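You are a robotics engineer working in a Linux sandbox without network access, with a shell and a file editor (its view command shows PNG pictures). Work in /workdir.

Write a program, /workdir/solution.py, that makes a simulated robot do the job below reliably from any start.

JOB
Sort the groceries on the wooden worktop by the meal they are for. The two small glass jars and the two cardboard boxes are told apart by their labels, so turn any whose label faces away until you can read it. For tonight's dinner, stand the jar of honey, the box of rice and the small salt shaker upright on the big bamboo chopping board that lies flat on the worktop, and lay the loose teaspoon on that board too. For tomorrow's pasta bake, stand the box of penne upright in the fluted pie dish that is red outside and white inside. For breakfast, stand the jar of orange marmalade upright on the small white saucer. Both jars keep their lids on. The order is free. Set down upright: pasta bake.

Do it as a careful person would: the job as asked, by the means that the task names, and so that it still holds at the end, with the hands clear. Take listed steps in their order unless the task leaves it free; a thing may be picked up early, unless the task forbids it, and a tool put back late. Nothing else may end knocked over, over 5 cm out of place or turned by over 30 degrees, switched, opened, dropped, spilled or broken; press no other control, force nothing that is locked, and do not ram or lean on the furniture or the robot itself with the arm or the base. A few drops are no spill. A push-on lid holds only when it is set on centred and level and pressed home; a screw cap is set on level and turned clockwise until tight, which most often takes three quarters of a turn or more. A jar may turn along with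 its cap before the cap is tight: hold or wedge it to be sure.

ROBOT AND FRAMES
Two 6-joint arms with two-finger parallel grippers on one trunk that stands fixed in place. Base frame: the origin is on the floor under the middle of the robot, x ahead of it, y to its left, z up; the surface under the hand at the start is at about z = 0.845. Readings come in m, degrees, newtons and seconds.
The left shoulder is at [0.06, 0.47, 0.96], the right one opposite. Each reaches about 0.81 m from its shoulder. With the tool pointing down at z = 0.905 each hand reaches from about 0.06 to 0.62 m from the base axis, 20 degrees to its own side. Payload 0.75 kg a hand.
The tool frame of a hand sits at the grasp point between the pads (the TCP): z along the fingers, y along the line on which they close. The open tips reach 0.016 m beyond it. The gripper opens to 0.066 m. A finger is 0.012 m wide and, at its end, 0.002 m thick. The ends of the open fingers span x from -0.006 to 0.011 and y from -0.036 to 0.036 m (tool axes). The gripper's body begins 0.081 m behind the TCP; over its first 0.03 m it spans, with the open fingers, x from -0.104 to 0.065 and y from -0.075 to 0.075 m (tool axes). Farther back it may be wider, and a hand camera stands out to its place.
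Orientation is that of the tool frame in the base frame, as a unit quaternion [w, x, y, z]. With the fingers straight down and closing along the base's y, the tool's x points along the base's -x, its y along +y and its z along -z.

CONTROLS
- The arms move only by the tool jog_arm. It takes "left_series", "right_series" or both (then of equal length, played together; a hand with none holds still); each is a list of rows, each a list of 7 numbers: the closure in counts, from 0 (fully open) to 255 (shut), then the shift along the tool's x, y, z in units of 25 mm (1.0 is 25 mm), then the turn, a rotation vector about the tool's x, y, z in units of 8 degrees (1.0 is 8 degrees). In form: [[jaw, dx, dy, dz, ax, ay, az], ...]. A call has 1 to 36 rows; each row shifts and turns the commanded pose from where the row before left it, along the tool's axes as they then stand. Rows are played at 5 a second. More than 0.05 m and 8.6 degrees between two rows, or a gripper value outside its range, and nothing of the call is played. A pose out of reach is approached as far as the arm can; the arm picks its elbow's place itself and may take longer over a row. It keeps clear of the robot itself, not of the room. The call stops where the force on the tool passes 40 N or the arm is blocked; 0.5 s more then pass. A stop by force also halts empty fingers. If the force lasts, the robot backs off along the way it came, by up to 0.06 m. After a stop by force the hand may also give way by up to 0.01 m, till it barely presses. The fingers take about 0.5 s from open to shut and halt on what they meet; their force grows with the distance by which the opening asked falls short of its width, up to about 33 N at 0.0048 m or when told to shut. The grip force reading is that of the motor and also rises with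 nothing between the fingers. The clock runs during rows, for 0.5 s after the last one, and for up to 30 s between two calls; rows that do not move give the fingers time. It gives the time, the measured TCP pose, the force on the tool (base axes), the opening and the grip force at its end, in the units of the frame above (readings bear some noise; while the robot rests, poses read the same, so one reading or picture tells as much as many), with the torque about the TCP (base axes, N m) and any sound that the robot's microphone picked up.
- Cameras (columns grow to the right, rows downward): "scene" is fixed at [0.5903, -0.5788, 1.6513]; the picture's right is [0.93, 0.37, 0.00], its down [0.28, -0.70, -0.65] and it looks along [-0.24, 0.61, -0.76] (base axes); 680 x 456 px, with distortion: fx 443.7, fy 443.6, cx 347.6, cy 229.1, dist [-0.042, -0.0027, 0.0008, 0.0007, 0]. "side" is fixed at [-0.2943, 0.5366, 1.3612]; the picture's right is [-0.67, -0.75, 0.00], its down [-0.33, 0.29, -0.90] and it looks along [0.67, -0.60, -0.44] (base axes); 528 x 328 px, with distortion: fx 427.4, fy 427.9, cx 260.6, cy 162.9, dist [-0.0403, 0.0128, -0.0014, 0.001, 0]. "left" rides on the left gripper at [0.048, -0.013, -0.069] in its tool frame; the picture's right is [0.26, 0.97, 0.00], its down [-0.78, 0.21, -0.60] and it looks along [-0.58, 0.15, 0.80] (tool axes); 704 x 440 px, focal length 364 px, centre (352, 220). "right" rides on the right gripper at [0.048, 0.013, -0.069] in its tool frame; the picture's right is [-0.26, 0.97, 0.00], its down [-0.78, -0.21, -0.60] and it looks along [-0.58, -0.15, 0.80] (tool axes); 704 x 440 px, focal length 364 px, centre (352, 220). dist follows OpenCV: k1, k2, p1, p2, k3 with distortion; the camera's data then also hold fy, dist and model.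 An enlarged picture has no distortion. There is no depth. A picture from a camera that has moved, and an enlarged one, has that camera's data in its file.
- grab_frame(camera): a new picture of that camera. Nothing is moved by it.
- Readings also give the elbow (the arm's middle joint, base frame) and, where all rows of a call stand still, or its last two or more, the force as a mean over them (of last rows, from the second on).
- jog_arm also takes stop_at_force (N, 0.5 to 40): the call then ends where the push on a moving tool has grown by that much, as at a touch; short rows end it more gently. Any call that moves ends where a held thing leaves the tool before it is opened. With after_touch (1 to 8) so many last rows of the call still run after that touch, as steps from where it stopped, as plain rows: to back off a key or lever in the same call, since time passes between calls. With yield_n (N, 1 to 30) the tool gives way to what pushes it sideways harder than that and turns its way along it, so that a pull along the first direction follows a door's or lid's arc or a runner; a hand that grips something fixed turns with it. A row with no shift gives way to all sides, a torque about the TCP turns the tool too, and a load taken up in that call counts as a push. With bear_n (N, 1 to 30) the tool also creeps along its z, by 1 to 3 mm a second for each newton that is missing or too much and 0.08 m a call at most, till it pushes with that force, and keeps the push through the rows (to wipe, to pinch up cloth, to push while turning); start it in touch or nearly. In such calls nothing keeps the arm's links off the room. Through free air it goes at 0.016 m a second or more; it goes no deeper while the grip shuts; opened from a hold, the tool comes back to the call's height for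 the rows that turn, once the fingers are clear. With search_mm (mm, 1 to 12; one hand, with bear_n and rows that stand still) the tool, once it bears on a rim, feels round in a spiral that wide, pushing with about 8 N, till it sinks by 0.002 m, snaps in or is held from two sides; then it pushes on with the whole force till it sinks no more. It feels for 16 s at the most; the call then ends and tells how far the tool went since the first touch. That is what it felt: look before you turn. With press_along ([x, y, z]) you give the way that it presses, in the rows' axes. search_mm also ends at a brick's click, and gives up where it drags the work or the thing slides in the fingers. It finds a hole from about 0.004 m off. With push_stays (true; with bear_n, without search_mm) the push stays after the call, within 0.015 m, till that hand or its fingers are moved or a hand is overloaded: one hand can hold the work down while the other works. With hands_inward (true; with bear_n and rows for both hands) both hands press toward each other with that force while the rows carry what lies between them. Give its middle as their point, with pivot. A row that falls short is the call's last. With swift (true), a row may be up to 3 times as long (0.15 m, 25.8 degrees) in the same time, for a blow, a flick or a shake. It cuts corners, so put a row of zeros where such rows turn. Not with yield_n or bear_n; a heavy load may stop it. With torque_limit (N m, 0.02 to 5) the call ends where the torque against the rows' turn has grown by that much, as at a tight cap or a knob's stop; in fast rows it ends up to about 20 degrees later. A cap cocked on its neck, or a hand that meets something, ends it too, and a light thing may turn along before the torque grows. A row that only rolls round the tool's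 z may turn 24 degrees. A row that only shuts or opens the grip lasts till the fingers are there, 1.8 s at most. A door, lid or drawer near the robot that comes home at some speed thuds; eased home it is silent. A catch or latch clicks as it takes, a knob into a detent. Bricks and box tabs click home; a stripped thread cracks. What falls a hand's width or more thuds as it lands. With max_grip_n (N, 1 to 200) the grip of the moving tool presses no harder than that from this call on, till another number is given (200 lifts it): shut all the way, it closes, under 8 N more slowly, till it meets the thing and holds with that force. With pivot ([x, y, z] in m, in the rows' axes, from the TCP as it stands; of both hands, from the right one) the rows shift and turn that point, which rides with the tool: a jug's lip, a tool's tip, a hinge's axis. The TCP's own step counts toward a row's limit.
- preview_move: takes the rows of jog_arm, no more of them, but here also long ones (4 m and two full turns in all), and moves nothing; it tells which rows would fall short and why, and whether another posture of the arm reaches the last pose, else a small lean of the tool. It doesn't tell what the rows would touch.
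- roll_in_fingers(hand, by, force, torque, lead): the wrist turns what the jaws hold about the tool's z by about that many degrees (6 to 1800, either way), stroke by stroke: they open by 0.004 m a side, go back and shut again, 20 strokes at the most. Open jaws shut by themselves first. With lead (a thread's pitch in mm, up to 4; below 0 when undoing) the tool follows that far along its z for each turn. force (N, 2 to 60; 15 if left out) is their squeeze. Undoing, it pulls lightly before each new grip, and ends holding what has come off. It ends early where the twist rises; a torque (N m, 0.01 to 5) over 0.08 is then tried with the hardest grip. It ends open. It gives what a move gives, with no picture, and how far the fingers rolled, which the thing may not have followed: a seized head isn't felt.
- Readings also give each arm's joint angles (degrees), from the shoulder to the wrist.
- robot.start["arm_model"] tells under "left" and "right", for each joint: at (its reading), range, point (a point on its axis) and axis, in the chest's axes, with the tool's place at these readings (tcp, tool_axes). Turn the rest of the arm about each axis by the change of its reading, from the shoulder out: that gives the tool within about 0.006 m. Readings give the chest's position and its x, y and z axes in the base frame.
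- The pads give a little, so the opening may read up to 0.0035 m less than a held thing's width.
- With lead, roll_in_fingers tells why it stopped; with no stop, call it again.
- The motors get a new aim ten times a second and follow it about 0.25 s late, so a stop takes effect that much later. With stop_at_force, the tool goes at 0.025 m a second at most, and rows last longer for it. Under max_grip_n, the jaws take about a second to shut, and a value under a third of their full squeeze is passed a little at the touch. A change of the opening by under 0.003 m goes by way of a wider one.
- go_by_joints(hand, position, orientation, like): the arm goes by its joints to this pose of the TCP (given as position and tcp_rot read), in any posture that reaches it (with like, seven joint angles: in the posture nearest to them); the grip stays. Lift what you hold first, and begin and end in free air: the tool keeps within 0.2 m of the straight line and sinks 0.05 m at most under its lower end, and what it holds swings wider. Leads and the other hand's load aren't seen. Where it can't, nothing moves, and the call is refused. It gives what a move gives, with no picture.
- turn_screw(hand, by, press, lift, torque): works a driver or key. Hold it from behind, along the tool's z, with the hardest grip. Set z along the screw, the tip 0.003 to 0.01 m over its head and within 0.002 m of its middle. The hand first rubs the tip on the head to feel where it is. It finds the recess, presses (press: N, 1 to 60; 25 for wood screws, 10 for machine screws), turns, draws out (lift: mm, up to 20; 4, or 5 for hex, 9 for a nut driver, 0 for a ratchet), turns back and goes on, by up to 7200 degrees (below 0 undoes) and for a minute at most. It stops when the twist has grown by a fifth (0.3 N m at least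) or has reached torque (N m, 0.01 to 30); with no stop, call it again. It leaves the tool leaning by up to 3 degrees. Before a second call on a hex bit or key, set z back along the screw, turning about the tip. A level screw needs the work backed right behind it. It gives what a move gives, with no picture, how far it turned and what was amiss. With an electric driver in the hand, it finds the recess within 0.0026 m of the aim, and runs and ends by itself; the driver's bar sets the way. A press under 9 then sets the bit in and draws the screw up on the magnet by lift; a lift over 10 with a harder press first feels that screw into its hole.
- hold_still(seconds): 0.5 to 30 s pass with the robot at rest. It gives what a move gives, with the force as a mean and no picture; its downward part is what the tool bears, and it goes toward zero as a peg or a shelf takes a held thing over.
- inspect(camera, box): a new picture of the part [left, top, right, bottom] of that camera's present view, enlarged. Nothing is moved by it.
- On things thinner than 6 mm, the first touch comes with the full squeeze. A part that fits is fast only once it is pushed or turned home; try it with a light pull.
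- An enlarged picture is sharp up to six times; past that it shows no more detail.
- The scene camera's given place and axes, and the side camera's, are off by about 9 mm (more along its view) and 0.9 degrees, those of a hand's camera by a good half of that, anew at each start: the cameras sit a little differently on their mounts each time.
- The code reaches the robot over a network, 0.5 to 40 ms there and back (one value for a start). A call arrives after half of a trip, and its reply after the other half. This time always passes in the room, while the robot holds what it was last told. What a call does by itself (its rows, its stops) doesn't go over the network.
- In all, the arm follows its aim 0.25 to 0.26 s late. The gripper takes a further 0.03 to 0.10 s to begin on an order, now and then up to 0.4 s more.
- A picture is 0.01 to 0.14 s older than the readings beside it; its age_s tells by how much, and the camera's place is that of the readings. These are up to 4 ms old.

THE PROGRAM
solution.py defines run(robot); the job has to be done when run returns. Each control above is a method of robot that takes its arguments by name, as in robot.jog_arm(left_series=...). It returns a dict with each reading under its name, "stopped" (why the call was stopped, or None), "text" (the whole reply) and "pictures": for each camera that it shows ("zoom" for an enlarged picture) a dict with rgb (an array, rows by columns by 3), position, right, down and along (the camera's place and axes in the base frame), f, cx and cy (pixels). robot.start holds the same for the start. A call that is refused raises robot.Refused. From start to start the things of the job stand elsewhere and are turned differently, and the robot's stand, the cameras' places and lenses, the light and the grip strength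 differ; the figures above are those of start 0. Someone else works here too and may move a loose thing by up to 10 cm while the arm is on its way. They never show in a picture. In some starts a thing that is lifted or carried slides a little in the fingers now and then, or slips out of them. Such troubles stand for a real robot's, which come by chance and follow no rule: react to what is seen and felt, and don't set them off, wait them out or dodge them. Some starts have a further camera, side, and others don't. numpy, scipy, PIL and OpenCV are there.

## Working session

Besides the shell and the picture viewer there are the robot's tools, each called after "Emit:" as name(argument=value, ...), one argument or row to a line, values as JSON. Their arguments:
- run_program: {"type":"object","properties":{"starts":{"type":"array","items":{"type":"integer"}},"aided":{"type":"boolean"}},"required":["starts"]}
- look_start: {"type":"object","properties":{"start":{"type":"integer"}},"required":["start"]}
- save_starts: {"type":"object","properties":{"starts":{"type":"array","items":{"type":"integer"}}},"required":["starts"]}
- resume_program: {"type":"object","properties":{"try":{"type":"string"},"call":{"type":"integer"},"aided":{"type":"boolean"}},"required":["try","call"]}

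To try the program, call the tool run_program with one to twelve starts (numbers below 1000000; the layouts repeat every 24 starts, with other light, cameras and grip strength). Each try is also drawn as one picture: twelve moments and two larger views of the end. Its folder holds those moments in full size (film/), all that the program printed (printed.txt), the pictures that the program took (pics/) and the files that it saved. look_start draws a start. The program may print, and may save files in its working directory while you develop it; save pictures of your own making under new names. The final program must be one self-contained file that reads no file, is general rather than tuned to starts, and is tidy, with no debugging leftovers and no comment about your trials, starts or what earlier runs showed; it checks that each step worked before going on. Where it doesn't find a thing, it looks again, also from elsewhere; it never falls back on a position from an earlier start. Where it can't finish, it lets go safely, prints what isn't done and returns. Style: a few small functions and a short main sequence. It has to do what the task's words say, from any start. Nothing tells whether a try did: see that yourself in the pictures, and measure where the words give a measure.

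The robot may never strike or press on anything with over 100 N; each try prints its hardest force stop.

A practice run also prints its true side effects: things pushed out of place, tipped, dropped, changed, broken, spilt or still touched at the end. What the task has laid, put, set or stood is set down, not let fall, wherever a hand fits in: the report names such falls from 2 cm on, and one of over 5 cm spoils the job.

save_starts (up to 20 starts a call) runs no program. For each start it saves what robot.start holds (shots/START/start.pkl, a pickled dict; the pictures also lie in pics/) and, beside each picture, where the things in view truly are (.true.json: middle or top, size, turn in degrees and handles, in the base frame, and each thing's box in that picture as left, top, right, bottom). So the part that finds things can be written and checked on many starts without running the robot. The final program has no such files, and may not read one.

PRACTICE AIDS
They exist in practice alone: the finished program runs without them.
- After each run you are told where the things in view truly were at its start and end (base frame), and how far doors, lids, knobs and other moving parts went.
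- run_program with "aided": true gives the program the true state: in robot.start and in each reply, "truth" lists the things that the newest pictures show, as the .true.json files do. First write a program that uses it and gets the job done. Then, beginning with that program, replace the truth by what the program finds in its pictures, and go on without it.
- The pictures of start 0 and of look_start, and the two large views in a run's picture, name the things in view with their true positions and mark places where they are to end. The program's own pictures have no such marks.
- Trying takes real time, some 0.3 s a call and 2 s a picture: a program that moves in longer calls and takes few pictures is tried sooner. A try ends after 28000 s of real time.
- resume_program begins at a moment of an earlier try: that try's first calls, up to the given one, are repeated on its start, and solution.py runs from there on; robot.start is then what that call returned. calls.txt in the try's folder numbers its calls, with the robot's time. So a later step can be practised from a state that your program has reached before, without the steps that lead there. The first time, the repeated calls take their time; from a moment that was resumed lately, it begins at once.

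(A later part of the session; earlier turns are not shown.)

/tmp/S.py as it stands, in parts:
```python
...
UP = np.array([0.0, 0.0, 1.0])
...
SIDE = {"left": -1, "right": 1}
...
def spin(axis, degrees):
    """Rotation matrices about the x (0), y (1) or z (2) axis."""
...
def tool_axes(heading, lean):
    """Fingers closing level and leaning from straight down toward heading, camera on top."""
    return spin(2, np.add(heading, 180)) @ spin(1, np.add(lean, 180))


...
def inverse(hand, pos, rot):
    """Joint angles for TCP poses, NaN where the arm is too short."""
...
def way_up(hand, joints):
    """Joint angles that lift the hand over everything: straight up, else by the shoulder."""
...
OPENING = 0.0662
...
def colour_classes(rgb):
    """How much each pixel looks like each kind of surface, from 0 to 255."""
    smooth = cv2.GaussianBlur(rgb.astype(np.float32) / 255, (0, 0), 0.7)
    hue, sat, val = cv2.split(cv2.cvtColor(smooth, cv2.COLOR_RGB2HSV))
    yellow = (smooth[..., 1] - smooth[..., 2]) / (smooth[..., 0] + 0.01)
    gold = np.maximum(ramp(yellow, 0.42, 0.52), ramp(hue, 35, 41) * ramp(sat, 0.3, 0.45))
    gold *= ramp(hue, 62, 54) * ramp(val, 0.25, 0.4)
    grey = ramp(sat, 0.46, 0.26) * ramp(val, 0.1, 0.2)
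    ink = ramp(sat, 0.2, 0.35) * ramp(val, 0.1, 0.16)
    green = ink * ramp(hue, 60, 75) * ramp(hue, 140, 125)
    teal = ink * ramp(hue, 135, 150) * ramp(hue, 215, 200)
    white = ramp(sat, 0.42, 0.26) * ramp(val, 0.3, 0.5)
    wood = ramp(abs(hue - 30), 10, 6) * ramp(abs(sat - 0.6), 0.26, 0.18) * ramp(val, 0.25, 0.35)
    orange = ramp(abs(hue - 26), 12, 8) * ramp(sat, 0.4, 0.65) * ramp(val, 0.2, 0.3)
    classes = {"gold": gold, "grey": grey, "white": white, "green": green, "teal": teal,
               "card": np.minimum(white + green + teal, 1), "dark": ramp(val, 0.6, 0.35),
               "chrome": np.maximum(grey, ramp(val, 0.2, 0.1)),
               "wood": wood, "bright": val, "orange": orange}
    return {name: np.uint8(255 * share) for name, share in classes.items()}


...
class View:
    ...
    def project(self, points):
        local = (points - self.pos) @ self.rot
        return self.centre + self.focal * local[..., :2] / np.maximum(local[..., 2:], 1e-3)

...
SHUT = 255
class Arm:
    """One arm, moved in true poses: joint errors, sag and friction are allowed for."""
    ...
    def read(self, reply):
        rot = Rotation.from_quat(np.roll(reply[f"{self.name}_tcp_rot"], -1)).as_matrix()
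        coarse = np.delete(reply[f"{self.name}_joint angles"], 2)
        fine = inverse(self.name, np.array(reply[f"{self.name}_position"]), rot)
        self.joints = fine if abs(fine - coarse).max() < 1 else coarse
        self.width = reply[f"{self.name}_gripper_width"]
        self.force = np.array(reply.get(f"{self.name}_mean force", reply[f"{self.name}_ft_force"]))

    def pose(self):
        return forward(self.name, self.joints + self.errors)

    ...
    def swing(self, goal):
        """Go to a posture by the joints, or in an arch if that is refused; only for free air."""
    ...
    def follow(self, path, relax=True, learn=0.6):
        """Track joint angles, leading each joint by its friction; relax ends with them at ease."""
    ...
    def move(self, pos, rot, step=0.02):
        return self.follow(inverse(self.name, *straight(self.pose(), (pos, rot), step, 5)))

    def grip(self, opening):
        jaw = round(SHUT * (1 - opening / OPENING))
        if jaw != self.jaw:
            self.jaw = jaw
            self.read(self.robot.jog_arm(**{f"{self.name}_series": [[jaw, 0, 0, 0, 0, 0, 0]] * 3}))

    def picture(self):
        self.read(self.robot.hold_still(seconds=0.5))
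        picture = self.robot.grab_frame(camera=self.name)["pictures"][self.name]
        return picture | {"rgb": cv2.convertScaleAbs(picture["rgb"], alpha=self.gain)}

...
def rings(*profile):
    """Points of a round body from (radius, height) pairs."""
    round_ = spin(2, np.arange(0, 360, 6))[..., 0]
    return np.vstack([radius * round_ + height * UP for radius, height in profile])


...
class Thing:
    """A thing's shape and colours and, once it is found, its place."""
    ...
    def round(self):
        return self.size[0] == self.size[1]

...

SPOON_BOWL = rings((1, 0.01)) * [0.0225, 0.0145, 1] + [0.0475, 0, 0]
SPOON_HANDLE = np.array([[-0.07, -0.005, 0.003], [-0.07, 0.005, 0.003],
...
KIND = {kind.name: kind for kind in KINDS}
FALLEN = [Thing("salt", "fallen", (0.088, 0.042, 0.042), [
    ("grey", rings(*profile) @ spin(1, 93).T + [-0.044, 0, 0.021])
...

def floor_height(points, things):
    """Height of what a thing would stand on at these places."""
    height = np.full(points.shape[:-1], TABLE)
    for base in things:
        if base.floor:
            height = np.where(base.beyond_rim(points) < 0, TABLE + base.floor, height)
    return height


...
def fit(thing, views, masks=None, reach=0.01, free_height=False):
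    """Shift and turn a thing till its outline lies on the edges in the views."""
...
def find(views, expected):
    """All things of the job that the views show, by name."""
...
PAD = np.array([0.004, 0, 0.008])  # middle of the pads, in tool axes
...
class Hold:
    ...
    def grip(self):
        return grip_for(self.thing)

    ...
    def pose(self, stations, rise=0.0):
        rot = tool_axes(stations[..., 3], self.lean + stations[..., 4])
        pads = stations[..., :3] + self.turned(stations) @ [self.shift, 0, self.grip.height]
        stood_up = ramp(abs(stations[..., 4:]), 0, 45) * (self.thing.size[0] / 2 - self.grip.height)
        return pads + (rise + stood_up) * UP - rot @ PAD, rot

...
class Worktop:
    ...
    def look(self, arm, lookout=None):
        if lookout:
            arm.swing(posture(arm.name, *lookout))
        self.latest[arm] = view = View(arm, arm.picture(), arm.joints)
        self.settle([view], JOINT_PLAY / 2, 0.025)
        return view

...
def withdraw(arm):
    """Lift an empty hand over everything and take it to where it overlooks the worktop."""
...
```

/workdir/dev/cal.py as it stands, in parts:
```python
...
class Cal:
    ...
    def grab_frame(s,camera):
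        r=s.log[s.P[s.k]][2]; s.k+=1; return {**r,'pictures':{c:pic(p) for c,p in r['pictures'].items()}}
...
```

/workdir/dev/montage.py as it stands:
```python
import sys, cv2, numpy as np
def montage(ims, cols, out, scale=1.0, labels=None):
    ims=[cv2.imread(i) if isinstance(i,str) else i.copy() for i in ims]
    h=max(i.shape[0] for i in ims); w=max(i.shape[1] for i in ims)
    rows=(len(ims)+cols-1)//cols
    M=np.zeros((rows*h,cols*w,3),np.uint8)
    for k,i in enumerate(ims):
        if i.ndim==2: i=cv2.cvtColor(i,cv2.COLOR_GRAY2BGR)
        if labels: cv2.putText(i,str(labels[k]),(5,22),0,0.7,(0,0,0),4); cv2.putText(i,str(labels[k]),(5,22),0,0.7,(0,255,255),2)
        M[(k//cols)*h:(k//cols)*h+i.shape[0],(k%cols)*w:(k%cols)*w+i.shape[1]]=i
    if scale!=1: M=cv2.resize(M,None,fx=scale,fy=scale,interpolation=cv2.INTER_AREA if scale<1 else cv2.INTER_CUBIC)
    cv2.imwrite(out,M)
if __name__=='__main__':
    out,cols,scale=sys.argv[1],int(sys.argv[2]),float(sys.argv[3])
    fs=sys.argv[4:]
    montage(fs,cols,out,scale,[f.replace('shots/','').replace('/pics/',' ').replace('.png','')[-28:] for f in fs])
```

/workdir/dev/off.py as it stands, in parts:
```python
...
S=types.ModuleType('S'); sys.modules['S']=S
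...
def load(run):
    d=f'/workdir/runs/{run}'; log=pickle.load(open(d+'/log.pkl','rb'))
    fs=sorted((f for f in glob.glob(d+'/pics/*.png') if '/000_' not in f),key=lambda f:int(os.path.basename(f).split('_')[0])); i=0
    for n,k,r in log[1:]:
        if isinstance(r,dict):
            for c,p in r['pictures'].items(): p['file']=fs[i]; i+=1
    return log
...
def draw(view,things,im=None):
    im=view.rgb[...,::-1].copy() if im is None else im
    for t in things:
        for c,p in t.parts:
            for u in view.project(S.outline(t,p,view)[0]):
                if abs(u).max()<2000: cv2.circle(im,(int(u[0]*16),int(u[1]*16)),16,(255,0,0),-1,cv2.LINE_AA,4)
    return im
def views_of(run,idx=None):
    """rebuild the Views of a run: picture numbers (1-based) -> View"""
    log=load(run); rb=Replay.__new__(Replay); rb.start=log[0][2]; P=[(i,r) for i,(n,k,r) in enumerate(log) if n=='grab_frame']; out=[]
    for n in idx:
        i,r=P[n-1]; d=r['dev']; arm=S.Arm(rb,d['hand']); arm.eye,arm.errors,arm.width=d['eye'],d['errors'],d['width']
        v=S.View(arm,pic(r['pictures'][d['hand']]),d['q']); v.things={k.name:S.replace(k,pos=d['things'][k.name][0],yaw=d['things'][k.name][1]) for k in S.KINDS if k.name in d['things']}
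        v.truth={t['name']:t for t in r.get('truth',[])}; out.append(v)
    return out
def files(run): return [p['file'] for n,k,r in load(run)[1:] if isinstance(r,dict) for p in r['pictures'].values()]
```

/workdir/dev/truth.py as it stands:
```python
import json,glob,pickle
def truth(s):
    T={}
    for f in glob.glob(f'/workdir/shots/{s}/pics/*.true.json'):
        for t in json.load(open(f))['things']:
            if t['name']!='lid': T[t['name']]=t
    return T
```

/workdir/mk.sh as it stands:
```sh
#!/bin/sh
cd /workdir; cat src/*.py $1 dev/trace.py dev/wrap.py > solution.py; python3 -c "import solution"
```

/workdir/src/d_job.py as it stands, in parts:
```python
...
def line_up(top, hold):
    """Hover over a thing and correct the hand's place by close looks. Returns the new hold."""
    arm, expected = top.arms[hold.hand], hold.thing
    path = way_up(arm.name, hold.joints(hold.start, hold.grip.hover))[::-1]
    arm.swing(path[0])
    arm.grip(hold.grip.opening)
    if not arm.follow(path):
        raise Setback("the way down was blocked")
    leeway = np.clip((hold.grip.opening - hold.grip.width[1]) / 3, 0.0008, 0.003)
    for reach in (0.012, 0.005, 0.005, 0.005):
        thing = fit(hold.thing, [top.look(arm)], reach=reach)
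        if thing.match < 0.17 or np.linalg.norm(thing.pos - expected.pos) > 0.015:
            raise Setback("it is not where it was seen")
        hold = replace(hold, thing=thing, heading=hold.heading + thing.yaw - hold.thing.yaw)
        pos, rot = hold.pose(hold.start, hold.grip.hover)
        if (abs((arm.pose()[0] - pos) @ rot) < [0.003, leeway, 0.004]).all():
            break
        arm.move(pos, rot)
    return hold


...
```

View /tmp/m.png

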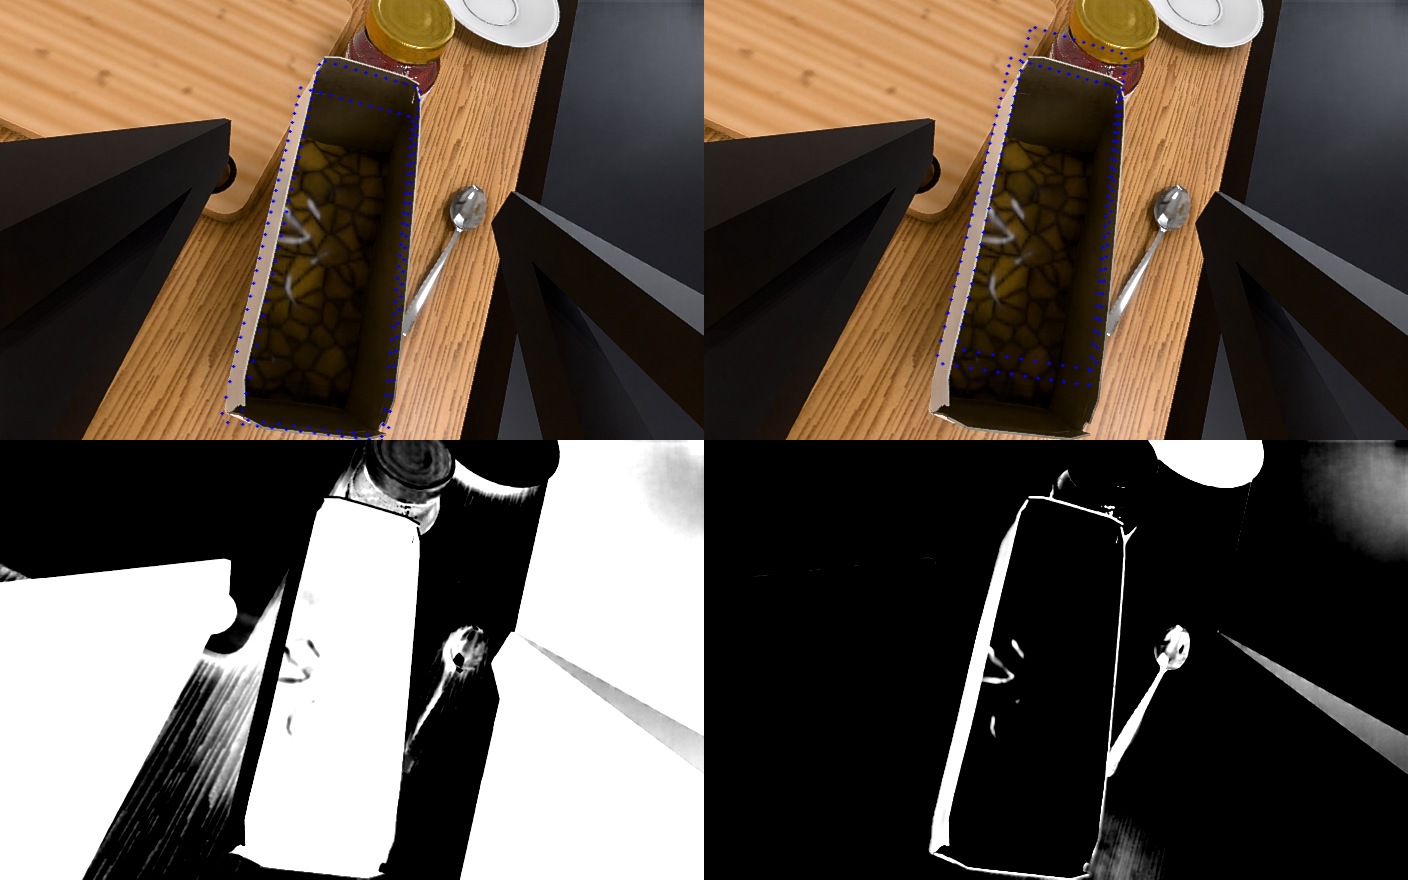

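```bash
cd /workdir && cat runs/026_start84/printed.txt | head -30; awk '{split($1,a,"["); if (a[2]+0>=120 && a[2]+0<=150) print}' runs/026_start84/trace.txt | cut -c1-230 | head -50; sed -n 130,145p runs/026_start84/calls.txt | cut -c1-200
```

```text
honey: it slipped out of the fingers
marmalade: it slipped out of the fingers
Not done: honey on the board
real s 1201 cpu 283
[120 p32]     grip 0.0662 w 66.0 [0.294  0.4332 1.3495]
[124 p34] TRACK 2 penne 0.48 e(-4,4) | rice 0.62 e(-6,4) | marma 0.64 e(-5,2) | honey 0.62 e(-7,3) | pie d 0.82 e(-3,4) | sauce 0.87 e(-5,3) | salt 0.76 e(-6,3) | board 0.52 e(-8,4) | teasp 0.75 e(-8,1) MISSING []
[124 p34] PLAN honey 3.0 ('left', 15, 0) [0.5368 0.2318 0.863  0.     0.    ]
[125 p34]     grip 0.0662 w 66.0 [0.3457 0.1566 1.1717]
[126 p34]     follow 9  at [0.347 0.153 0.968] off [0.3 0.7 0.2] dq [-0.1 -0.1  0.1  0.  -0.   0. ] F [-2.  3. -3.] w 66.0
[128 p35]   fit honey 0.33 e(-6,3) shift [ 0.8 -0.4  0. ] 0.0 errs [-0.33 -0.24  0.38  0.27  2.16 -0.36]
[129 p35]     follow 2  at [0.348 0.153 0.968] off [ 0.6 -0.5  0.4] dq [ 0.   0.1 -0.2 -0.2  0.1  0. ] F [ 2. -3.  2.] w 66.0
[131 p36]   fit honey 0.33 e(-6,3) shift [0. 0. 0.] 0.0 errs [-0.34 -0.24  0.35  0.31  2.21 -0.37]
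[133 p37] calm penne 0.99 rice 0.99 marma 0.99 honey 0.97 pie d 0.99 sauce 1.00 salt 0.98 board 0.99 teasp 0.93
[134 p37]     follow 9  at [0.348 0.153 0.943] off [-0.2  0.  -1.2] dq [ 0.1  0.1  0.1 -0.1 -0.2 -0.1] F [ 1. -3.  1.] w 66.0
[135 p37]     grip 0 w 58.3 [0.3479 0.1528 0.9415]
[136 p37]     follow 7  at [0.348 0.153 0.979] off [ 0.  -2.1 -4.2] dq [ 0.   0.7 -0.3  0.3 -0.1 -0.1] F [  1.  -2. -14.] w 58.3
[138 p38]   fit honey 0.76 e(-7,2) shift [-1.5 -2.6 -4.7] 0.0 errs [-0.31 -0.21  0.37  0.31  2.22 -0.43]
[138 p38]   SUNK 3 [0, [0.878, 0.975]] 0.881
[139 p38]    STOP jog_arm stopped in row 9 (left hand): the held thing left the tool; the commanded pose is now the measured one
[139 p38]     follow 12 HALT at [0.531 0.232 0.981] off [-83.3 -38.5  -4.1] dq [ 9.8 -9.3 15.1 -2.3 -4.1 10.8] F [ 15. -12.   3.] w 0.0
[139 p38] SETBACK it slipped out of the fingers
[140 p38]     follow 2  at [0.447 0.193 0.977] off [-0.9 -0.1  8.8] dq [ 0.1 -1.1 -0.  -0.1  0.1  0. ] F [ 9. -6. -3.] w 0.0
[141 p38]     grip 0.0662 w 66.0 [0.4472 0.193  0.9882]
[142 p38]     follow 5  at [0.447 0.193 1.013] off [-0.7 -0.1 12.1] dq [ 0.1 -1.4  0.  -0.1 -0.3 -0. ] F [ 1.  0. -8.] w 66.0
[143 p38]     follow 7  at [0.44  0.199 1.171] off [-3.5  0.4  5.2] dq [ 0.3 -0.9  0.3 -0.  -0.1 -0.2] F [ 1. -2. -9.] w 66.0
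[144 p38]     grip 0.0662 w 66.0 [0.2934 0.4323 1.3488]
[148 p40] TRACK 2 penne 0.47 e(-4,4) | rice 0.63 e(-7,4) | marma 0.63 e(-5,2) | pie d 0.82 e(-4,4) | sauce 0.88 e(-5,3) | salt 0.76 e(-6,4) | board 0.55 e(-8,4) | teasp 0.57 e(-9,2) MISSING ['honey']
130 194.0 s hold_still
131 194.0 s grab_frame
132 195.5 s hold_still
133 195.5 s grab_frame
134 198.6 s jog_arm
135 199.9 s jog_arm
136 201.6 s jog_arm
137 202.6 s hold_still
138 202.6 s grab_frame
139 205.1 s jog_arm
140 206.2 s jog_arm
141 207.8 s jog_arm
142 209.1 s jog_arm
143 210.8 s jog_arm
144 214.9 s go_by_joints
145 215.9 s hold_still
```

```bash
cd /workdir && grep -c "" runs/0{16,17,18,19,21,22,26}_*/printed.txt >/dev/null; for r in runs/0{16,17,18,19,21,22,26}_*; do s=$(grep -h "slipped" $r/printed.txt | cut -d: -f1 | tr '\n' ' '); [ -n "$s" ] && echo "$r $s $(grep -h 'Not done' $r/printed.txt)"; done; ls -d runs/0{16,17,18,19,21,22,26}_* | wc -l
```

```text
runs/016_start19 marmalade  
runs/018_start32 salt  Not done: penne on the pie dish, salt on the board
runs/018_start37 honey  
runs/019_start46 marmalade  
runs/021_start52 marmalade salt  
runs/022_start102 honey  
runs/022_start107 teaspoon  Not done: teaspoon on the board
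runs/026_start84 honey marmalade  Not done: honey on the board
56
```

```bash
cd /workdir && ls runs/026_start84 runs/026_start84/film | head -40; cat > /tmp/a.py <<'E'
import sys; sys.path.insert(0,'dev')
from off import *
log=load('026_start84')
last=None
for i,(n,k,r) in enumerate(log[:200]):
    if isinstance(r,dict):
        for t in r.get('truth',[]):
            if t['name']=='honey jar' and i>130:
                s=(t['centre'],t.get('tilt'),t.get('yaw'),t.get('foot_top_z'))
                if s!=last: print(i,n,s)
                last=s
print(log[139][2]['text'][:700]); print(np.array(log[139][1]['left_series']).round(2))
print(log[140][2]['text'][:300])
f=files('026_start84')
montage([f[37],f[38],f[39],f[40]],2,'/tmp/m.png')
E
python3 /tmp/a.py
```

```text
runs/026_start84:
calls.txt
film
film.png
log.pkl
pics
printed.txt
solution.py
trace.txt

runs/026_start84/film:
00_0s.png
01_38s.png
02_93s.png
03_139s.png
04_199s.png
05_291s.png
06_466s.png
07_646s.png
08_845s.png
09_988s.png
10_1155s.png
11_1288s.png
131 grab_frame ([0.36, 0.15, 0.893], 0, -90.0, [0.845, 0.941])
136 jog_arm ([0.36, 0.148, 0.926], 0, -90.0, [0.877, 0.974])
137 hold_still ([0.36, 0.148, 0.926], 0, -90.0, [0.878, 0.975])
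139 jog_arm ([0.294, 0.154, 0.88], 90, -93.0, [0.84, 0.92])
time_s: 205.1
left_position: [0.4534, 0.1856, 0.9795]
left_tcp_rot: [0.013, 0.989, -0.004, 0.145]
left_ft_force: [14.7, -12.4, 2.6]
left_ft_torque: [0.24, 0.33, 0.1]
left_gripper_width: 0.0
left_grip_force: 25.1
left_joint angles: [39.7, 16.7, 0.0, 84.8, -10.4, 64.9, -137.5]
left_elbow: [0.1718, 0.3778, 1.2318]
right_position: [0.2919, -0.4328, 1.3493]
right_tcp_rot: [-0.272, 0.735, 0.377, 0.494]
right_ft_force: [-2.6, 0.4, -2.2]
right_ft_torque: [0.0, 0.11, 0.1]
right_gripper_width: 0.0659
right_grip_force: 0.1
right_joint angles: [-42.5, -25.7, 0.0, 82.2, 76.2, 108.4, 121.3]
right_elbow: [0.002, -0.4207, 1.2541]
left joints allow a turn about the tool's z of: [30.0, -310.0]
chest position:
[[255.     0.07  -0.05  -0.22  -0.01   0.04  -0.02]
 [255.     0.63  -0.32   0.88   0.18  -0.1    0.04]
 [255.     0.72  -0.34   0.2    0.01   0.02   0.  ]
 [255.     0.72  -0.34   0.2    0.02   0.02   0.  ]
 [255.     0.69  -0.38   0.2    0.05  -0.01   0.  ]
 [255.     0.69  -0.37   0.2    0.04  -0.01   0.  ]
 [255.     0.71  -0.34   0.2    0.01   0.02   0.  ]
 [255.     0.71  -0.34   0.2    0.01   0.01   0.  ]
 [255.     0.71  -0.34   0.2    0.01   0.01   0.  ]
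 [255.     0.7   -0.34   0.2    0.01   0.01   0.  ]
 [255.     0.7   -0.34   0.21   0.01   0.01   0.  ]]
time_s: 206.2
left_position: [0.4525, 0.1855, 0.9885]
left_tcp_rot: [0.018, 0.988, -0.004, 0.152]
left_ft_force: [9.0, -6.0, -3.2]
left_ft_torque: [0.08, 0.22, 0.02]
left_gripper_width: 0.0
left_grip_force: 25.4
left_joint angles: [39.8, 15.5, 0.0, 85.0, -10.5, 64.9, -137.4]
left_elbow: [0.1656, 0.3
```

View /tmp/m.png

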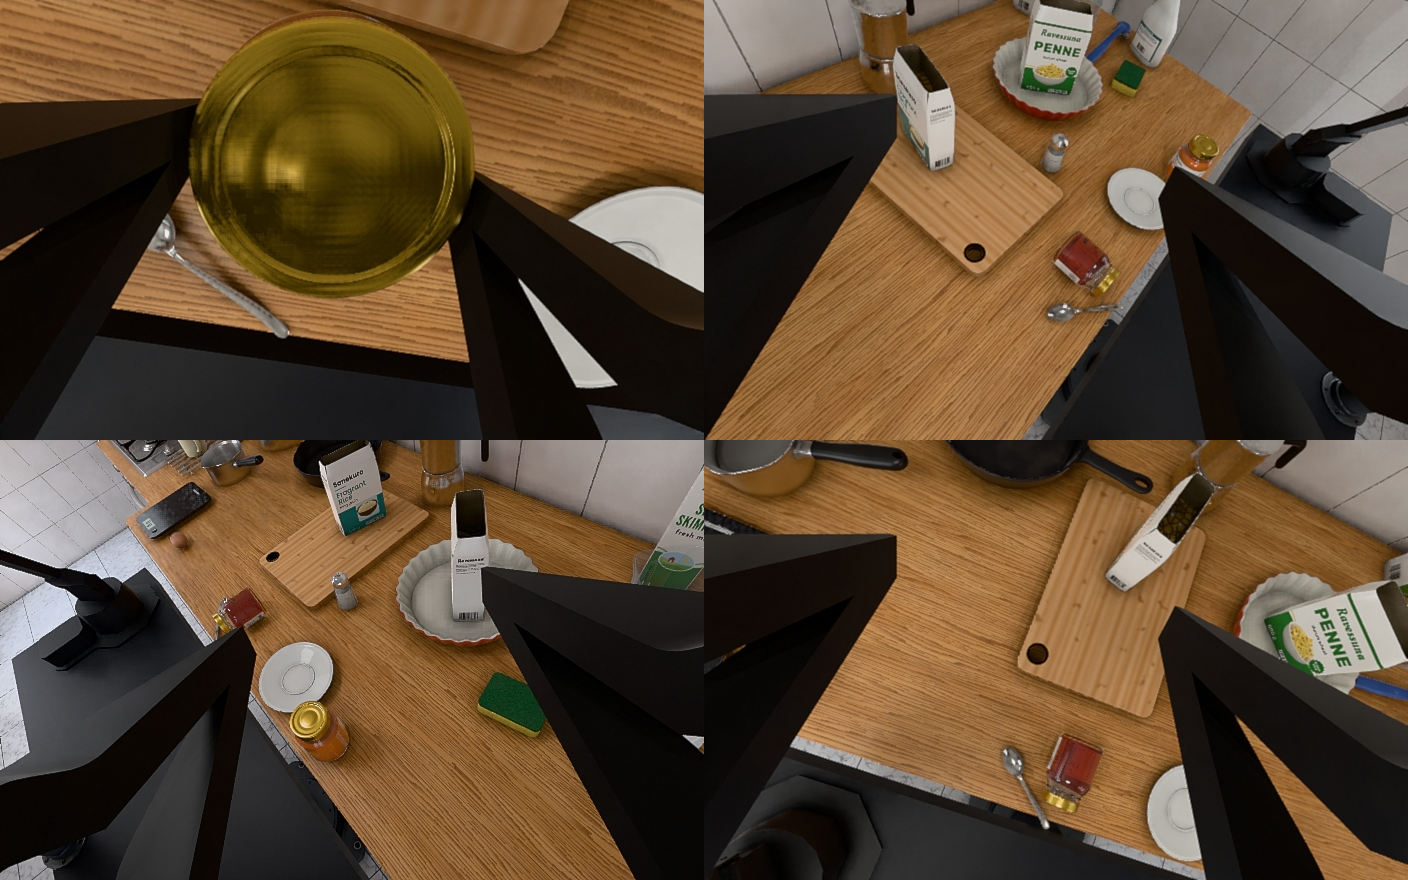

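```bash
cd /workdir && awk '{split($1,a,"["); if (a[2]+0>=436 && a[2]+0<=482) print}' runs/026_start57/trace.txt | grep -v follow | cut -c1-250 | head -20; cat dev/moved.py; python3 dev/moved.py 026_start57 026_start84 2>&1 | cut -c1-600| head -40; cat dev/x_fall.py dev/x_resume.py dev/ed.py
```

```text
[437 p123]     grip 0.0662 w 66.1 [0.2936 0.4328 1.3492]
[441 p125] TRACK 2 penne 0.48 e(0,0) | rice 0.63 e(0,3) | marma 0.68 e(-1,0) | honey 0.59 e(3,3) | pie d 0.77 e(0,1) | sauce 0.66 e(1,0) | salt 0.74 e(-0,1) | board 0.49 e(-0,-0) | teasp 0.81 e(-0,2) MISSING []
[441 p125] PLAN teaspoon 4.5 ('left', -30, -100) [   0.5078    0.055     0.863  -180.        0.    ]
[443 p125]     grip 0.026 w 26.0 [0.2418 0.2311 1.1678]
[446 p126]   fit teasp 0.01 e(-11,92) shift [-2.3 -0.6  0. ] 16.4 errs [ 0.5   0.27  0.15 -1.89 -0.03 -1.91]
[446 p126] SETBACK it is not where it was seen
[447 p126]     grip 0.026 w 26.0 [0.26   0.1976 0.8966]
[451 p126]     grip 0.0662 w 66.0 [0.292  0.4317 1.3484]
[455 p128] TRACK 2 penne 0.45 e(0,0) | rice 0.63 e(0,3) | marma 0.68 e(-1,0) | honey 0.60 e(3,3) | pie d 0.77 e(0,1) | sauce 0.66 e(1,0) | salt 0.74 e(-0,1) | board 0.49 e(-0,-1) MISSING ['teaspoon']
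[473 p134] TRACK 6 penne 0.44 e(0,0) | rice 0.67 e(0,3) | marma 0.68 e(-1,0) | honey 0.57 e(2,3) | pie d 0.72 e(0,-0) | sauce 0.67 e(1,0) | salt 0.71 e(-0,1) | board 0.47 e(-0,1) MISSING ['teaspoon']
[473 p134] FIND 6 penne 0.44 e(0,0) | rice 0.67 e(0,3) | marma 0.68 e(-1,0) | honey 0.57 e(2,3) | pie d 0.72 e(0,-0) | sauce 0.67 e(1,0) | salt 0.71 e(-0,1) | board 0.47 e(-0,1) | teasp 0.80 e(0,2) MISSING []
[473 p134] PLAN teaspoon 2.5 ('left', 0, 84) [ 0.4478  0.0962  0.863  90.      0.    ]
[475 p134]     grip 0.026 w 26.0 [0.2545 0.1253 1.1791]
[478 p135]   fit teasp 0.50 e(-1,3) shift [-0.6  0.2  0. ] -0.4 errs [ 0.62  0.34  0.06 -2.    0.02 -2.05]
[480 p136] calm penne 0.97 rice 0.94 marma 0.94 honey 0.92 pie d 0.97 sauce 0.97 salt 0.95 board 0.97 teasp 0.90
[482 p136]     grip 0 w 4.9 [0.2667 0.1024 0.8604]
"""when did things move (truth) in a run"""
import sys,pickle,numpy as np
for run in sys.argv[1:]:
    log=pickle.load(open(run+'/log.pkl','rb')); last={}; lasti={}
    print('==',run)
    for i,(n,k,r) in enumerate(log):
        if isinstance(r,str): continue
        for t in r.get('truth',[]) or []:
            nm=t['name']; c=np.array(t.get('centre',t.get('top')))
            if nm in last and 'salt' not in nm and nm!='lid' and np.linalg.norm(c-last[nm])>0.0015: print(lasti[nm],'->',i,n,nm,((c-last[nm])*1e3).round(0),t.get('yaw'),t.get('tilt'))
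            last[nm]=c; lasti[nm]=i
Traceback (most recent call last):
  File "/workdir/dev/moved.py", line 4, in <module>
    log=pickle.load(open(run+'/log.pkl','rb')); last={}; lasti={}
                    ~~~~^^^^^^^^^^^^^^^^^^^^^
FileNotFoundError: [Errno 2] No such file or directory: '026_start57/log.pkl'


def run(robot):
    """practice: lay the shaker on its side by hand, then stand it up again"""
    top = Worktop(robot)
    for arm in top.arms.values(): withdraw(arm)
    top.explore(); rng=np.random.default_rng(int(abs(top.things['salt'].pos[1])*1e5))
    def state(w): T=robot.truth['salt shaker']; print(w,'seen',top.things.get('salt') and top.things['salt'].form,'tilt',T['tilt'],T['centre'])
    def lay(pitch):
        def goals(h,t): s,c=halfway(h,t); return s+[0,0,0,0,pitch],c+rng.uniform(0,5,len(c))+(pitch==0)*abs(wrap(s[:,3]+h.thing.yaw-h.heading-want))/3
        c,h,g=plan(top.things['salt'],goals,top.things)
        try: transfer(top,h,g)
        except Setback as e: print(e)
        top.survey(); state('laid')
    for i in range(2):
        want=rng.uniform(-120,30); lay(-90)
        if i and 'salt' in top.things: lay(0)
        for k in range(4):
            if 'salt' not in top.things or top.things['salt'].form!='fallen': break
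            step(top,['salt']); top.survey(); state('step')
        if 'salt' not in top.things or top.things['salt'].form=='fallen': break


_explore=Worktop.explore
def _resumed(self):
    _explore(self); self.things=find(self.anchors,{'board':replace(KIND['board'],pos=np.array([.587,.071,TABLE]))}); self.unread.clear(); self.set_down=set(PLACES)
Worktop.explore=_resumed
_run0=run
def run(robot):
    robot.start={**robot.start,'pictures':{h:robot._r.grab_frame(camera=h)['pictures'][h] for h in SIDE}}
    robot.log[0]=('start',{},robot.start); _run0(robot)
A,B,C,D=('/workdir/src/%s.py'%n for n in ('a_core','b_things','c_plan','d_job'))
def sub(p,*pairs):
    s=open(p).read()
    for a,b in zip(pairs[::2],pairs[1::2]):
        assert s.count(a)==1,(s.count(a),a)
        s=s.replace(a,b)
    open(p,'w').write(s)
def cut(p,a,b,new):
    s=open(p).read(); i=s.index(a); k=s.index(b,i) if b else len(s); open(p,'w').write(s[:i]+new+s[k:])
```

```bash
cd /workdir && python3 dev/moved.py runs/026_start84 | cut -c1-200 | grep -i honey | head -20; cat > /tmp/e.py <<'E'
import sys; sys.path.insert(0,'dev'); from ed import *
sub(D,'''    for reach in (0.012, 0.005, 0.005, 0.005):
        thing = fit(hold.thing, [top.look(arm)], reach=reach)
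''','''    for reaches in ([0.004, 0.012], [0.005], [0.005], [0.005]):
        views = [top.look(arm)]
        thing = max((fit(hold.thing, views, reach=r) for r in reaches), key=lambda t: t.match)
''')
E
python3 /tmp/e.py; cat dev/t10.py dev/t9.py | cut -c1-260
```

```text
135 -> 136 jog_arm honey jar [ 0. -2. 33.] -90.0 0
138 -> 139 jog_arm honey jar [-66.   6. -46.] -93.0 90
212 -> 213 jog_arm honey jar [ 0. -4. -1.] -88.0 91
217 -> 218 jog_arm honey jar [  17. -107.    1.] 94.0 90
"""offline: plans for a fallen shaker with all else in place"""
from t9 import *
def go(s):
    W=layout(s%24); b=W['board']; rng=np.random.default_rng(s)
    for n,d,y in (('rice',(.06,0),-30),('honey',(-.045,.058),0),('teaspoon',(-.142,-.025),90)): W[n]=S.replace(W[n],pos=b.pos+[*d,.018],yaw=y)
    W['penne']=S.replace(W['penne'],pos=W['pie dish'].pos+.008*S.UP,yaw=50); W['marmalade']=S.replace(W['marmalade'],pos=W['saucer'].pos+.008*S.UP)
    while 1:
        t=S.replace(S.FALLEN[0],pos=b.pos+[rng.uniform(-.3,-.05),rng.uniform(-.22,0),0],yaw=rng.uniform(-180,180)); H=t.placed(S.grid(.005,0,(-.044,.045),(-.02,.021)).reshape(-1,3))
        on=b.beyond_rim(t.pos)<-.01; t.pos[2]+=.018*on
        if all(o.beyond_rim(H).min()>0 for o in W.values() if o.name!='salt' and not (o is b and on)): break
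    W['salt']=t; c,h,g=S.plan(t,S.stand_up,W); two=''
    if h and not g[4]: W['salt']=h.put(g); c,h,g=S.plan(W['salt'],S.stand_up,W); two='TWO '
    gap=min(o.beyond_rim(H).min() for o in W.values() if o.name!='salt' and not (o is b and on))
    return t.yaw,'%4.0f %s gap%.0f %s'%(t.yaw,t.pos,gap*1e3,h and two+'%.0f %s lean%d %s'%(c,h.hand[0],h.lean,g[3:]))
import multiprocessing as mp
R=sorted(mp.Pool(2).map(go,range(48)))
for r in R:
    if 'None' in r[1] or 'TWO' in r[1]: print(r[1])
print(sum('None' in r[1] for r in R))
"""offline run of the planner over whole layouts; seeds >= 24 perturb the layout"""
from off import *
if os.environ.get('SP'): S.BOARD_SPOTS.update(eval(os.environ['SP']))
if os.environ.get('ORDER'): S.PLACES={n:S.PLACES[n] for n in ('penne','rice','honey','salt','teaspoon','marmalade')}
def layout(s):
    T=truth(s%24); W={k.name:S.replace(k,pos=np.r_[T[NAMES[k.name]]['centre'][:2],.845],yaw=T[NAMES[k.name]]['yaw']+90*(k.name=='board')-90*(k.form=='jar')) for k in S.KINDS}
    rng=np.random.default_rng(s)
    for n in (rng.choice(list(S.PLACES),2,replace=False) if s>=24 else []):
        for _ in range(100):
            t=S.replace(W[n],pos=W[n].pos+S.spin(2,rng.uniform(0,360))[:,0]*rng.uniform(.04,.1),yaw=rng.uniform(-180,180))
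            H=t.placed(t.hull() if t.round else S.grid(.005,0,(-t.size[0]/2,t.size[0]/2+.004),(-t.size[1]/2,t.size[1]/2+.004)).reshape(-1,3))
            if H[:,0].min()>W['board'].pos[0]-.39 and all(o.beyond_rim(H).min()>(-.012 if n=='teaspoon' and o.round and o.floor else .004) for o in W.values() if o.name!=n): W[n]=t; break
    return W
def play(s):
    W=layout(s); top=types.SimpleNamespace(things=W,unread={n for n in W if S.faces_away(W[n])}); o=[]; t0=time.time(); names=list(S.PLACES); costs={}; hold=[]
    def pl(t,*a,f=S.plan): r=f(t,*a); costs[id(r[2])]=r[0]; hold.append(r); return r
    keep,S.plan=S.plan,pl
    while names:
        h,st=S.next_move(W,names,top.unread)
        if h is None: o.append('NONE %s'%names); break
        n=h.thing.name; b=W[S.PLACES[n]]
        if len(o)>12: break
        if st[2]<.846 and np.linalg.norm(st[:3]-h.thing.pos)>.01: o.append('HALF %s %.0f %s'%(n[0],costs[id(st)],st[:2]))
        elif n in top.unread: top.unread.discard(n); o.append('T%s %.0f'%(n[0],costs[id(st)]))
        else: names.remove(n); o.append('%s %.0f %s%d'%(n[0],costs[id(st)],h.hand[0],h.lean)+(' >%d (%d,%d)'%(st[3],*(st[:2]-b.pos[:2])*1e2) if b.name=='board' else ''))
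        c=S.route(h,st,S.others(W,h.thing))[1]; ex=c[2,2]-max(h.thing.pos[2],st[2])-h.grip.lift
        if ex>(.04 if n=='penne' else .02): o[-1]+=' HIGH%d'%(ex*1e3+.5)
        W[n]=S.replace(W[n],pos=st[:3],yaw=W[n].yaw+st[3]-h.heading)
    S.plan=keep
    return '%d %s %s %.0fs'%(s,W['board'].pos[:2],' | '.join(o),time.time()-t0)
if __name__=='__main__':
    import multiprocessing as mp
    for r in mp.Pool(2).imap(play,map(int,sys.argv[1:])): print(r,flush=True)
```

```bash
cd /workdir && cat > /tmp/a.py <<'E'
import sys; sys.path.insert(0,'dev')
from off import *
vs=views_of('026_start84',[39,40,41,42,43,44])
rows=[]
for P in ([0.287,0.157,0.88],vs[0].things['marmalade'].pos+[0,0,.05]):
  R=[[],[],[]]
  for v in vs:
    u=v.project(np.array(P)); s=0.075*v.focal/np.linalg.norm(v.pos-P)
    M=np.array([[110/s,0,110-u[0]*110/s],[0,110/s,110-u[1]*110/s]])
    for r,im in zip(R,(v.rgb[...,::-1],cv2.cvtColor(v.classes['gold'],cv2.COLOR_GRAY2BGR),cv2.cvtColor(255-v.classes['wood'],cv2.COLOR_GRAY2BGR))): r.append(cv2.warpAffine(im,M,(220,220)))
  rows+=[np.hstack(r) for r in R]
cv2.imwrite('/tmp/m.png',np.vstack(rows))
E
python3 /tmp/a.py
```

```text
(no output)
```

View /tmp/m.png

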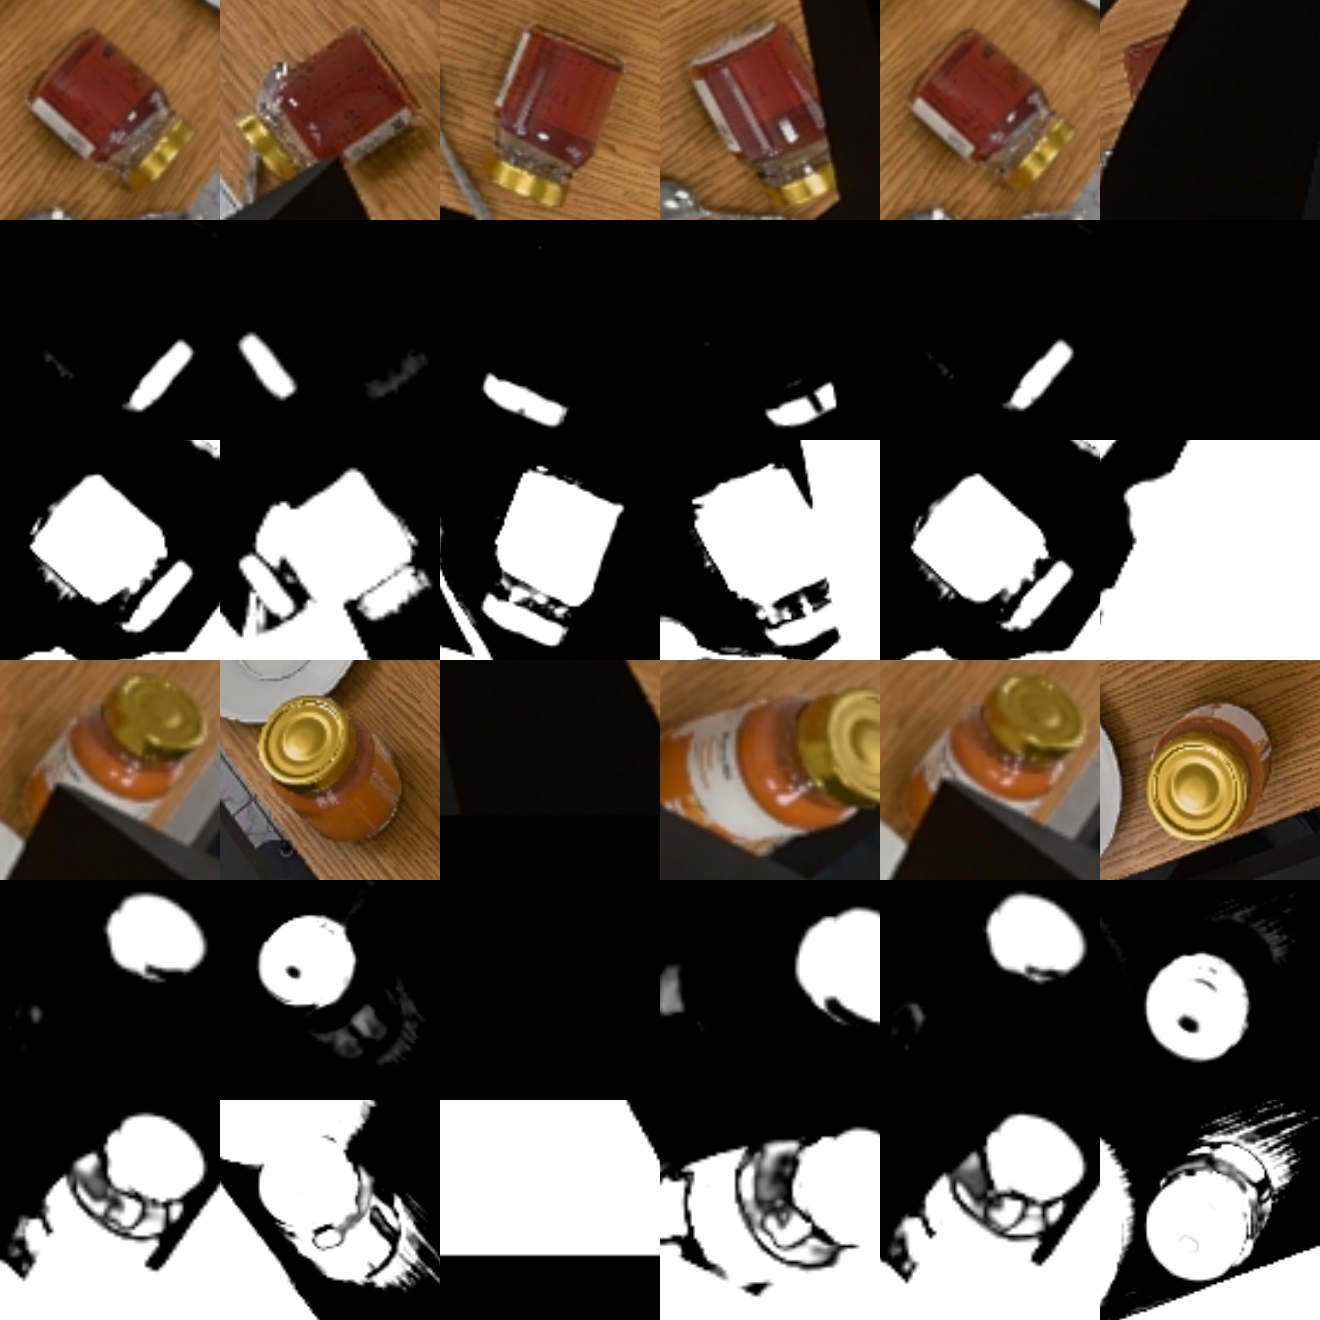

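```bash
cd /workdir && cat > /tmp/e.py <<'E'
import sys; sys.path.insert(0,'dev'); from ed import *
sub(A,'''"wood": wood, "bright": val,''','''"wood": wood, "not wood": 1 - wood, "bright": val,''')
cut(B,'FALLEN = [','\n\ndef floor_height','''JAR_BODY = "not wood", rings((0.034, 0.003), (0.034, 0.068))
FALLEN = [
    fallen(KIND["marmalade"], 90, JAR_BODY, *KIND["marmalade"].parts),
    fallen(KIND["honey"], 90, JAR_BODY, *KIND["honey"].parts),
    fallen(KIND["salt"], 93, ("grey", rings((0.013, 0.074), (0.009, 0.085))),
           ("grey", rings((0.019, 0.005), (0.0165, 0.055)))),
]
''')
sub(B,'''SPOON_BOWL = ''','''def fallen(kind, tilt, *parts):
    """A round thing on its side, with its top ahead."""
    width, _, height = kind.size
    return Thing(kind.name, "fallen", (height, width, width), [
        (colour, points @ spin(1, tilt).T + [-height / 2, 0, width / 2]) for colour, points in parts])


SPOON_BOWL = ''')
E
python3 /tmp/e.py; cat > /tmp/a.py <<'E'
import sys; sys.path.insert(0,'dev')
from off import *
import re
ps=[int(m) for m in re.findall(r'p(\d+)\] FIND 6',open('runs/026_start84/trace.txt').read())]; print(ps)
ims=[]
for p in ps[:3]:
    try: vs=views_of('026_start84',[p-7,p-6,p-5,p-4,p-2,p-1])
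    except Exception as e: print(e); continue
    t=time.time(); F=S.find(vs,vs[0].things); h=F.get('honey'); print(p,h and (h.form,h.pos,h.yaw,h.match),vs[0].truth['honey jar'],time.time()-t)
    if h:
      for v in vs:
        u=v.project(h.pos+[0,0,.035]); s=0.075*v.focal/np.linalg.norm(v.pos-h.pos)
        ims.append(cv2.warpAffine(draw(v,[h]),np.array([[110/s,0,110-u[0]*110/s],[0,110/s,110-u[1]*110/s]]),(220,220)))
montage(ims,6,'/tmp/m.png')
E
python3 /tmp/a.py
```

```text
[46, 72, 98, 122, 148, 169, 195, 215, 235, 255]
46 ('fallen', array([0.284, 0.157, 0.845]), np.float64(180.0), np.float32(0.4982227)) {'name': 'honey jar', 'centre': [0.294, 0.154, 0.88], 'size': [0.07, 0.07, 0.096], 'yaw': -93.0, 'tilt': 90, 'foot_top_z': [0.84, 0.92]} 1.2506284713745117
72 ('fallen', array([0.301, 0.047, 0.845]), np.float64(183.68501900957241), np.float32(0.48919585)) {'name': 'honey jar', 'centre': [0.311, 0.043, 0.88], 'size': [0.07, 0.07, 0.096], 'yaw': 94.0, 'tilt': 90, 'foot_top_z': [0.841, 0.918]} 1.1395370960235596
98 ('fallen', array([0.301, 0.047, 0.845]), np.float64(183.10627376196553), np.float32(0.50085473)) {'name': 'honey jar', 'centre': [0.311, 0.043, 0.88], 'size': [0.07, 0.07, 0.096], 'yaw': 94.0, 'tilt': 90, 'foot_top_z': [0.841, 0.918]} 1.1108872890472412
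```

View /tmp/m.png

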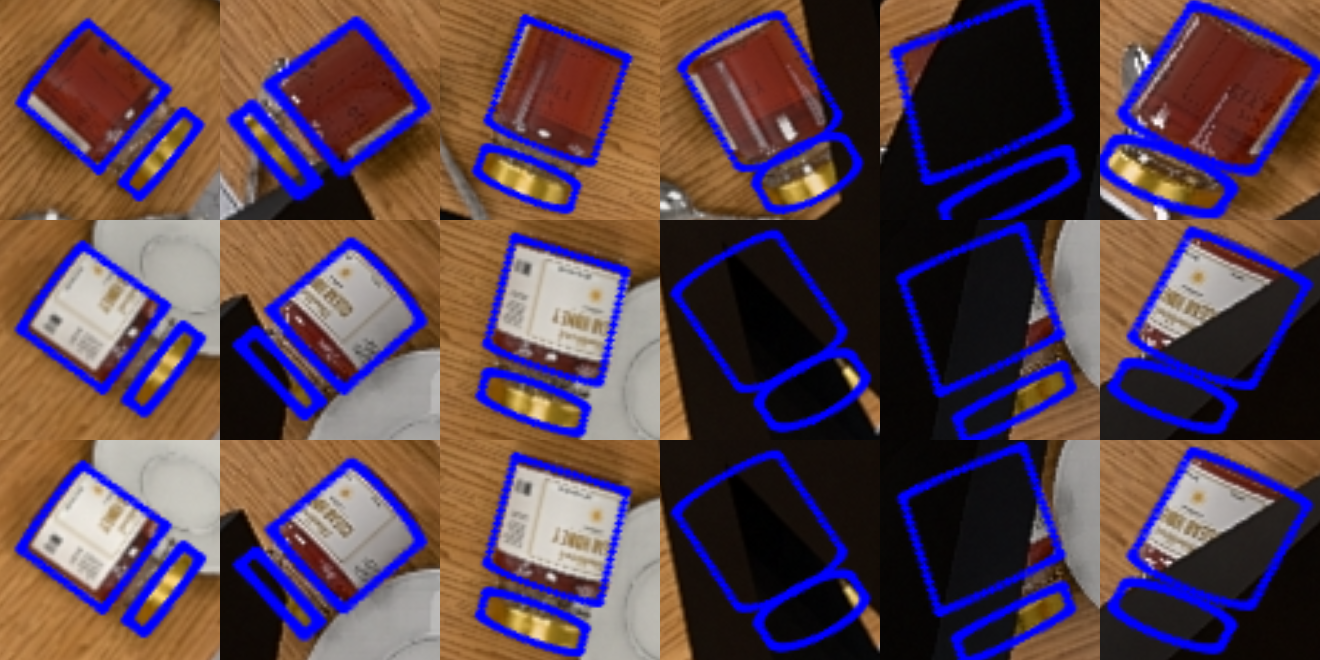

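```bash
cd /workdir && cat > dev/x_jar.py <<'E'


def run(robot):
    robot.start={**robot.start,'pictures':{h:robot._r.grab_frame(camera=h)['pictures'][h] for h in SIDE}}
    robot.log[0]=('start',{},robot.start)
    arm=Arm(robot,'left'); arm.errors=np.array([-0.33,-0.24,0.37,0.3,2.2,-0.37])
    def st(w): T=robot.truth['honey jar']; print(w,'pad',(arm.pose()[0]+arm.pose()[1]@PAD).round(3),'tilt',T['tilt'],T['centre'],T['foot_top_z'],'w %.1f'%(arm.width*1e3),robot.last['left_grip_force'])
    rot=tool_axes(0,0); pad=np.array([0.2425,0.157,0.88])
    path=way_up('left',inverse('left',pad+0.05*UP-rot@PAD,rot))[::-1]
    arm.swing(path[0]); arm.follow(path); arm.move(pad+0.05*UP-rot@PAD,rot); arm.picture()
    arm.move(pad-rot@PAD,rot,0.007); st('down')
    for force in (200,12,7):
        arm.jaw=SHUT; arm.read(robot.jog_arm(left_series=[[SHUT,0,0,0,0,0,0]]*8,max_grip_n=force)); st('grip %d'%force); arm.picture(); arm.load=0.15
        def at(a): a=np.radians(a); return pad+[0.091-0.091*np.cos(a)+0.035*np.sin(a),0,0.091*np.sin(a)+0.035*np.cos(a)-0.035]-rot@PAD
        for a in ((12,24,36,24,12,0) if force>100 else (12,24,36,48,60,48,36,24,12,0) if force>10 else (12,24,36,48,60,70,80,90)):
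            arm.move(at(a),rot,0.007); st('a%d'%a)
    arm.load=0; arm.grip(OPENING); st('open'); withdraw(arm); arm.picture(); st('end')
E
./mk.sh dev/x_jar.py
```

```text
(no output)
```

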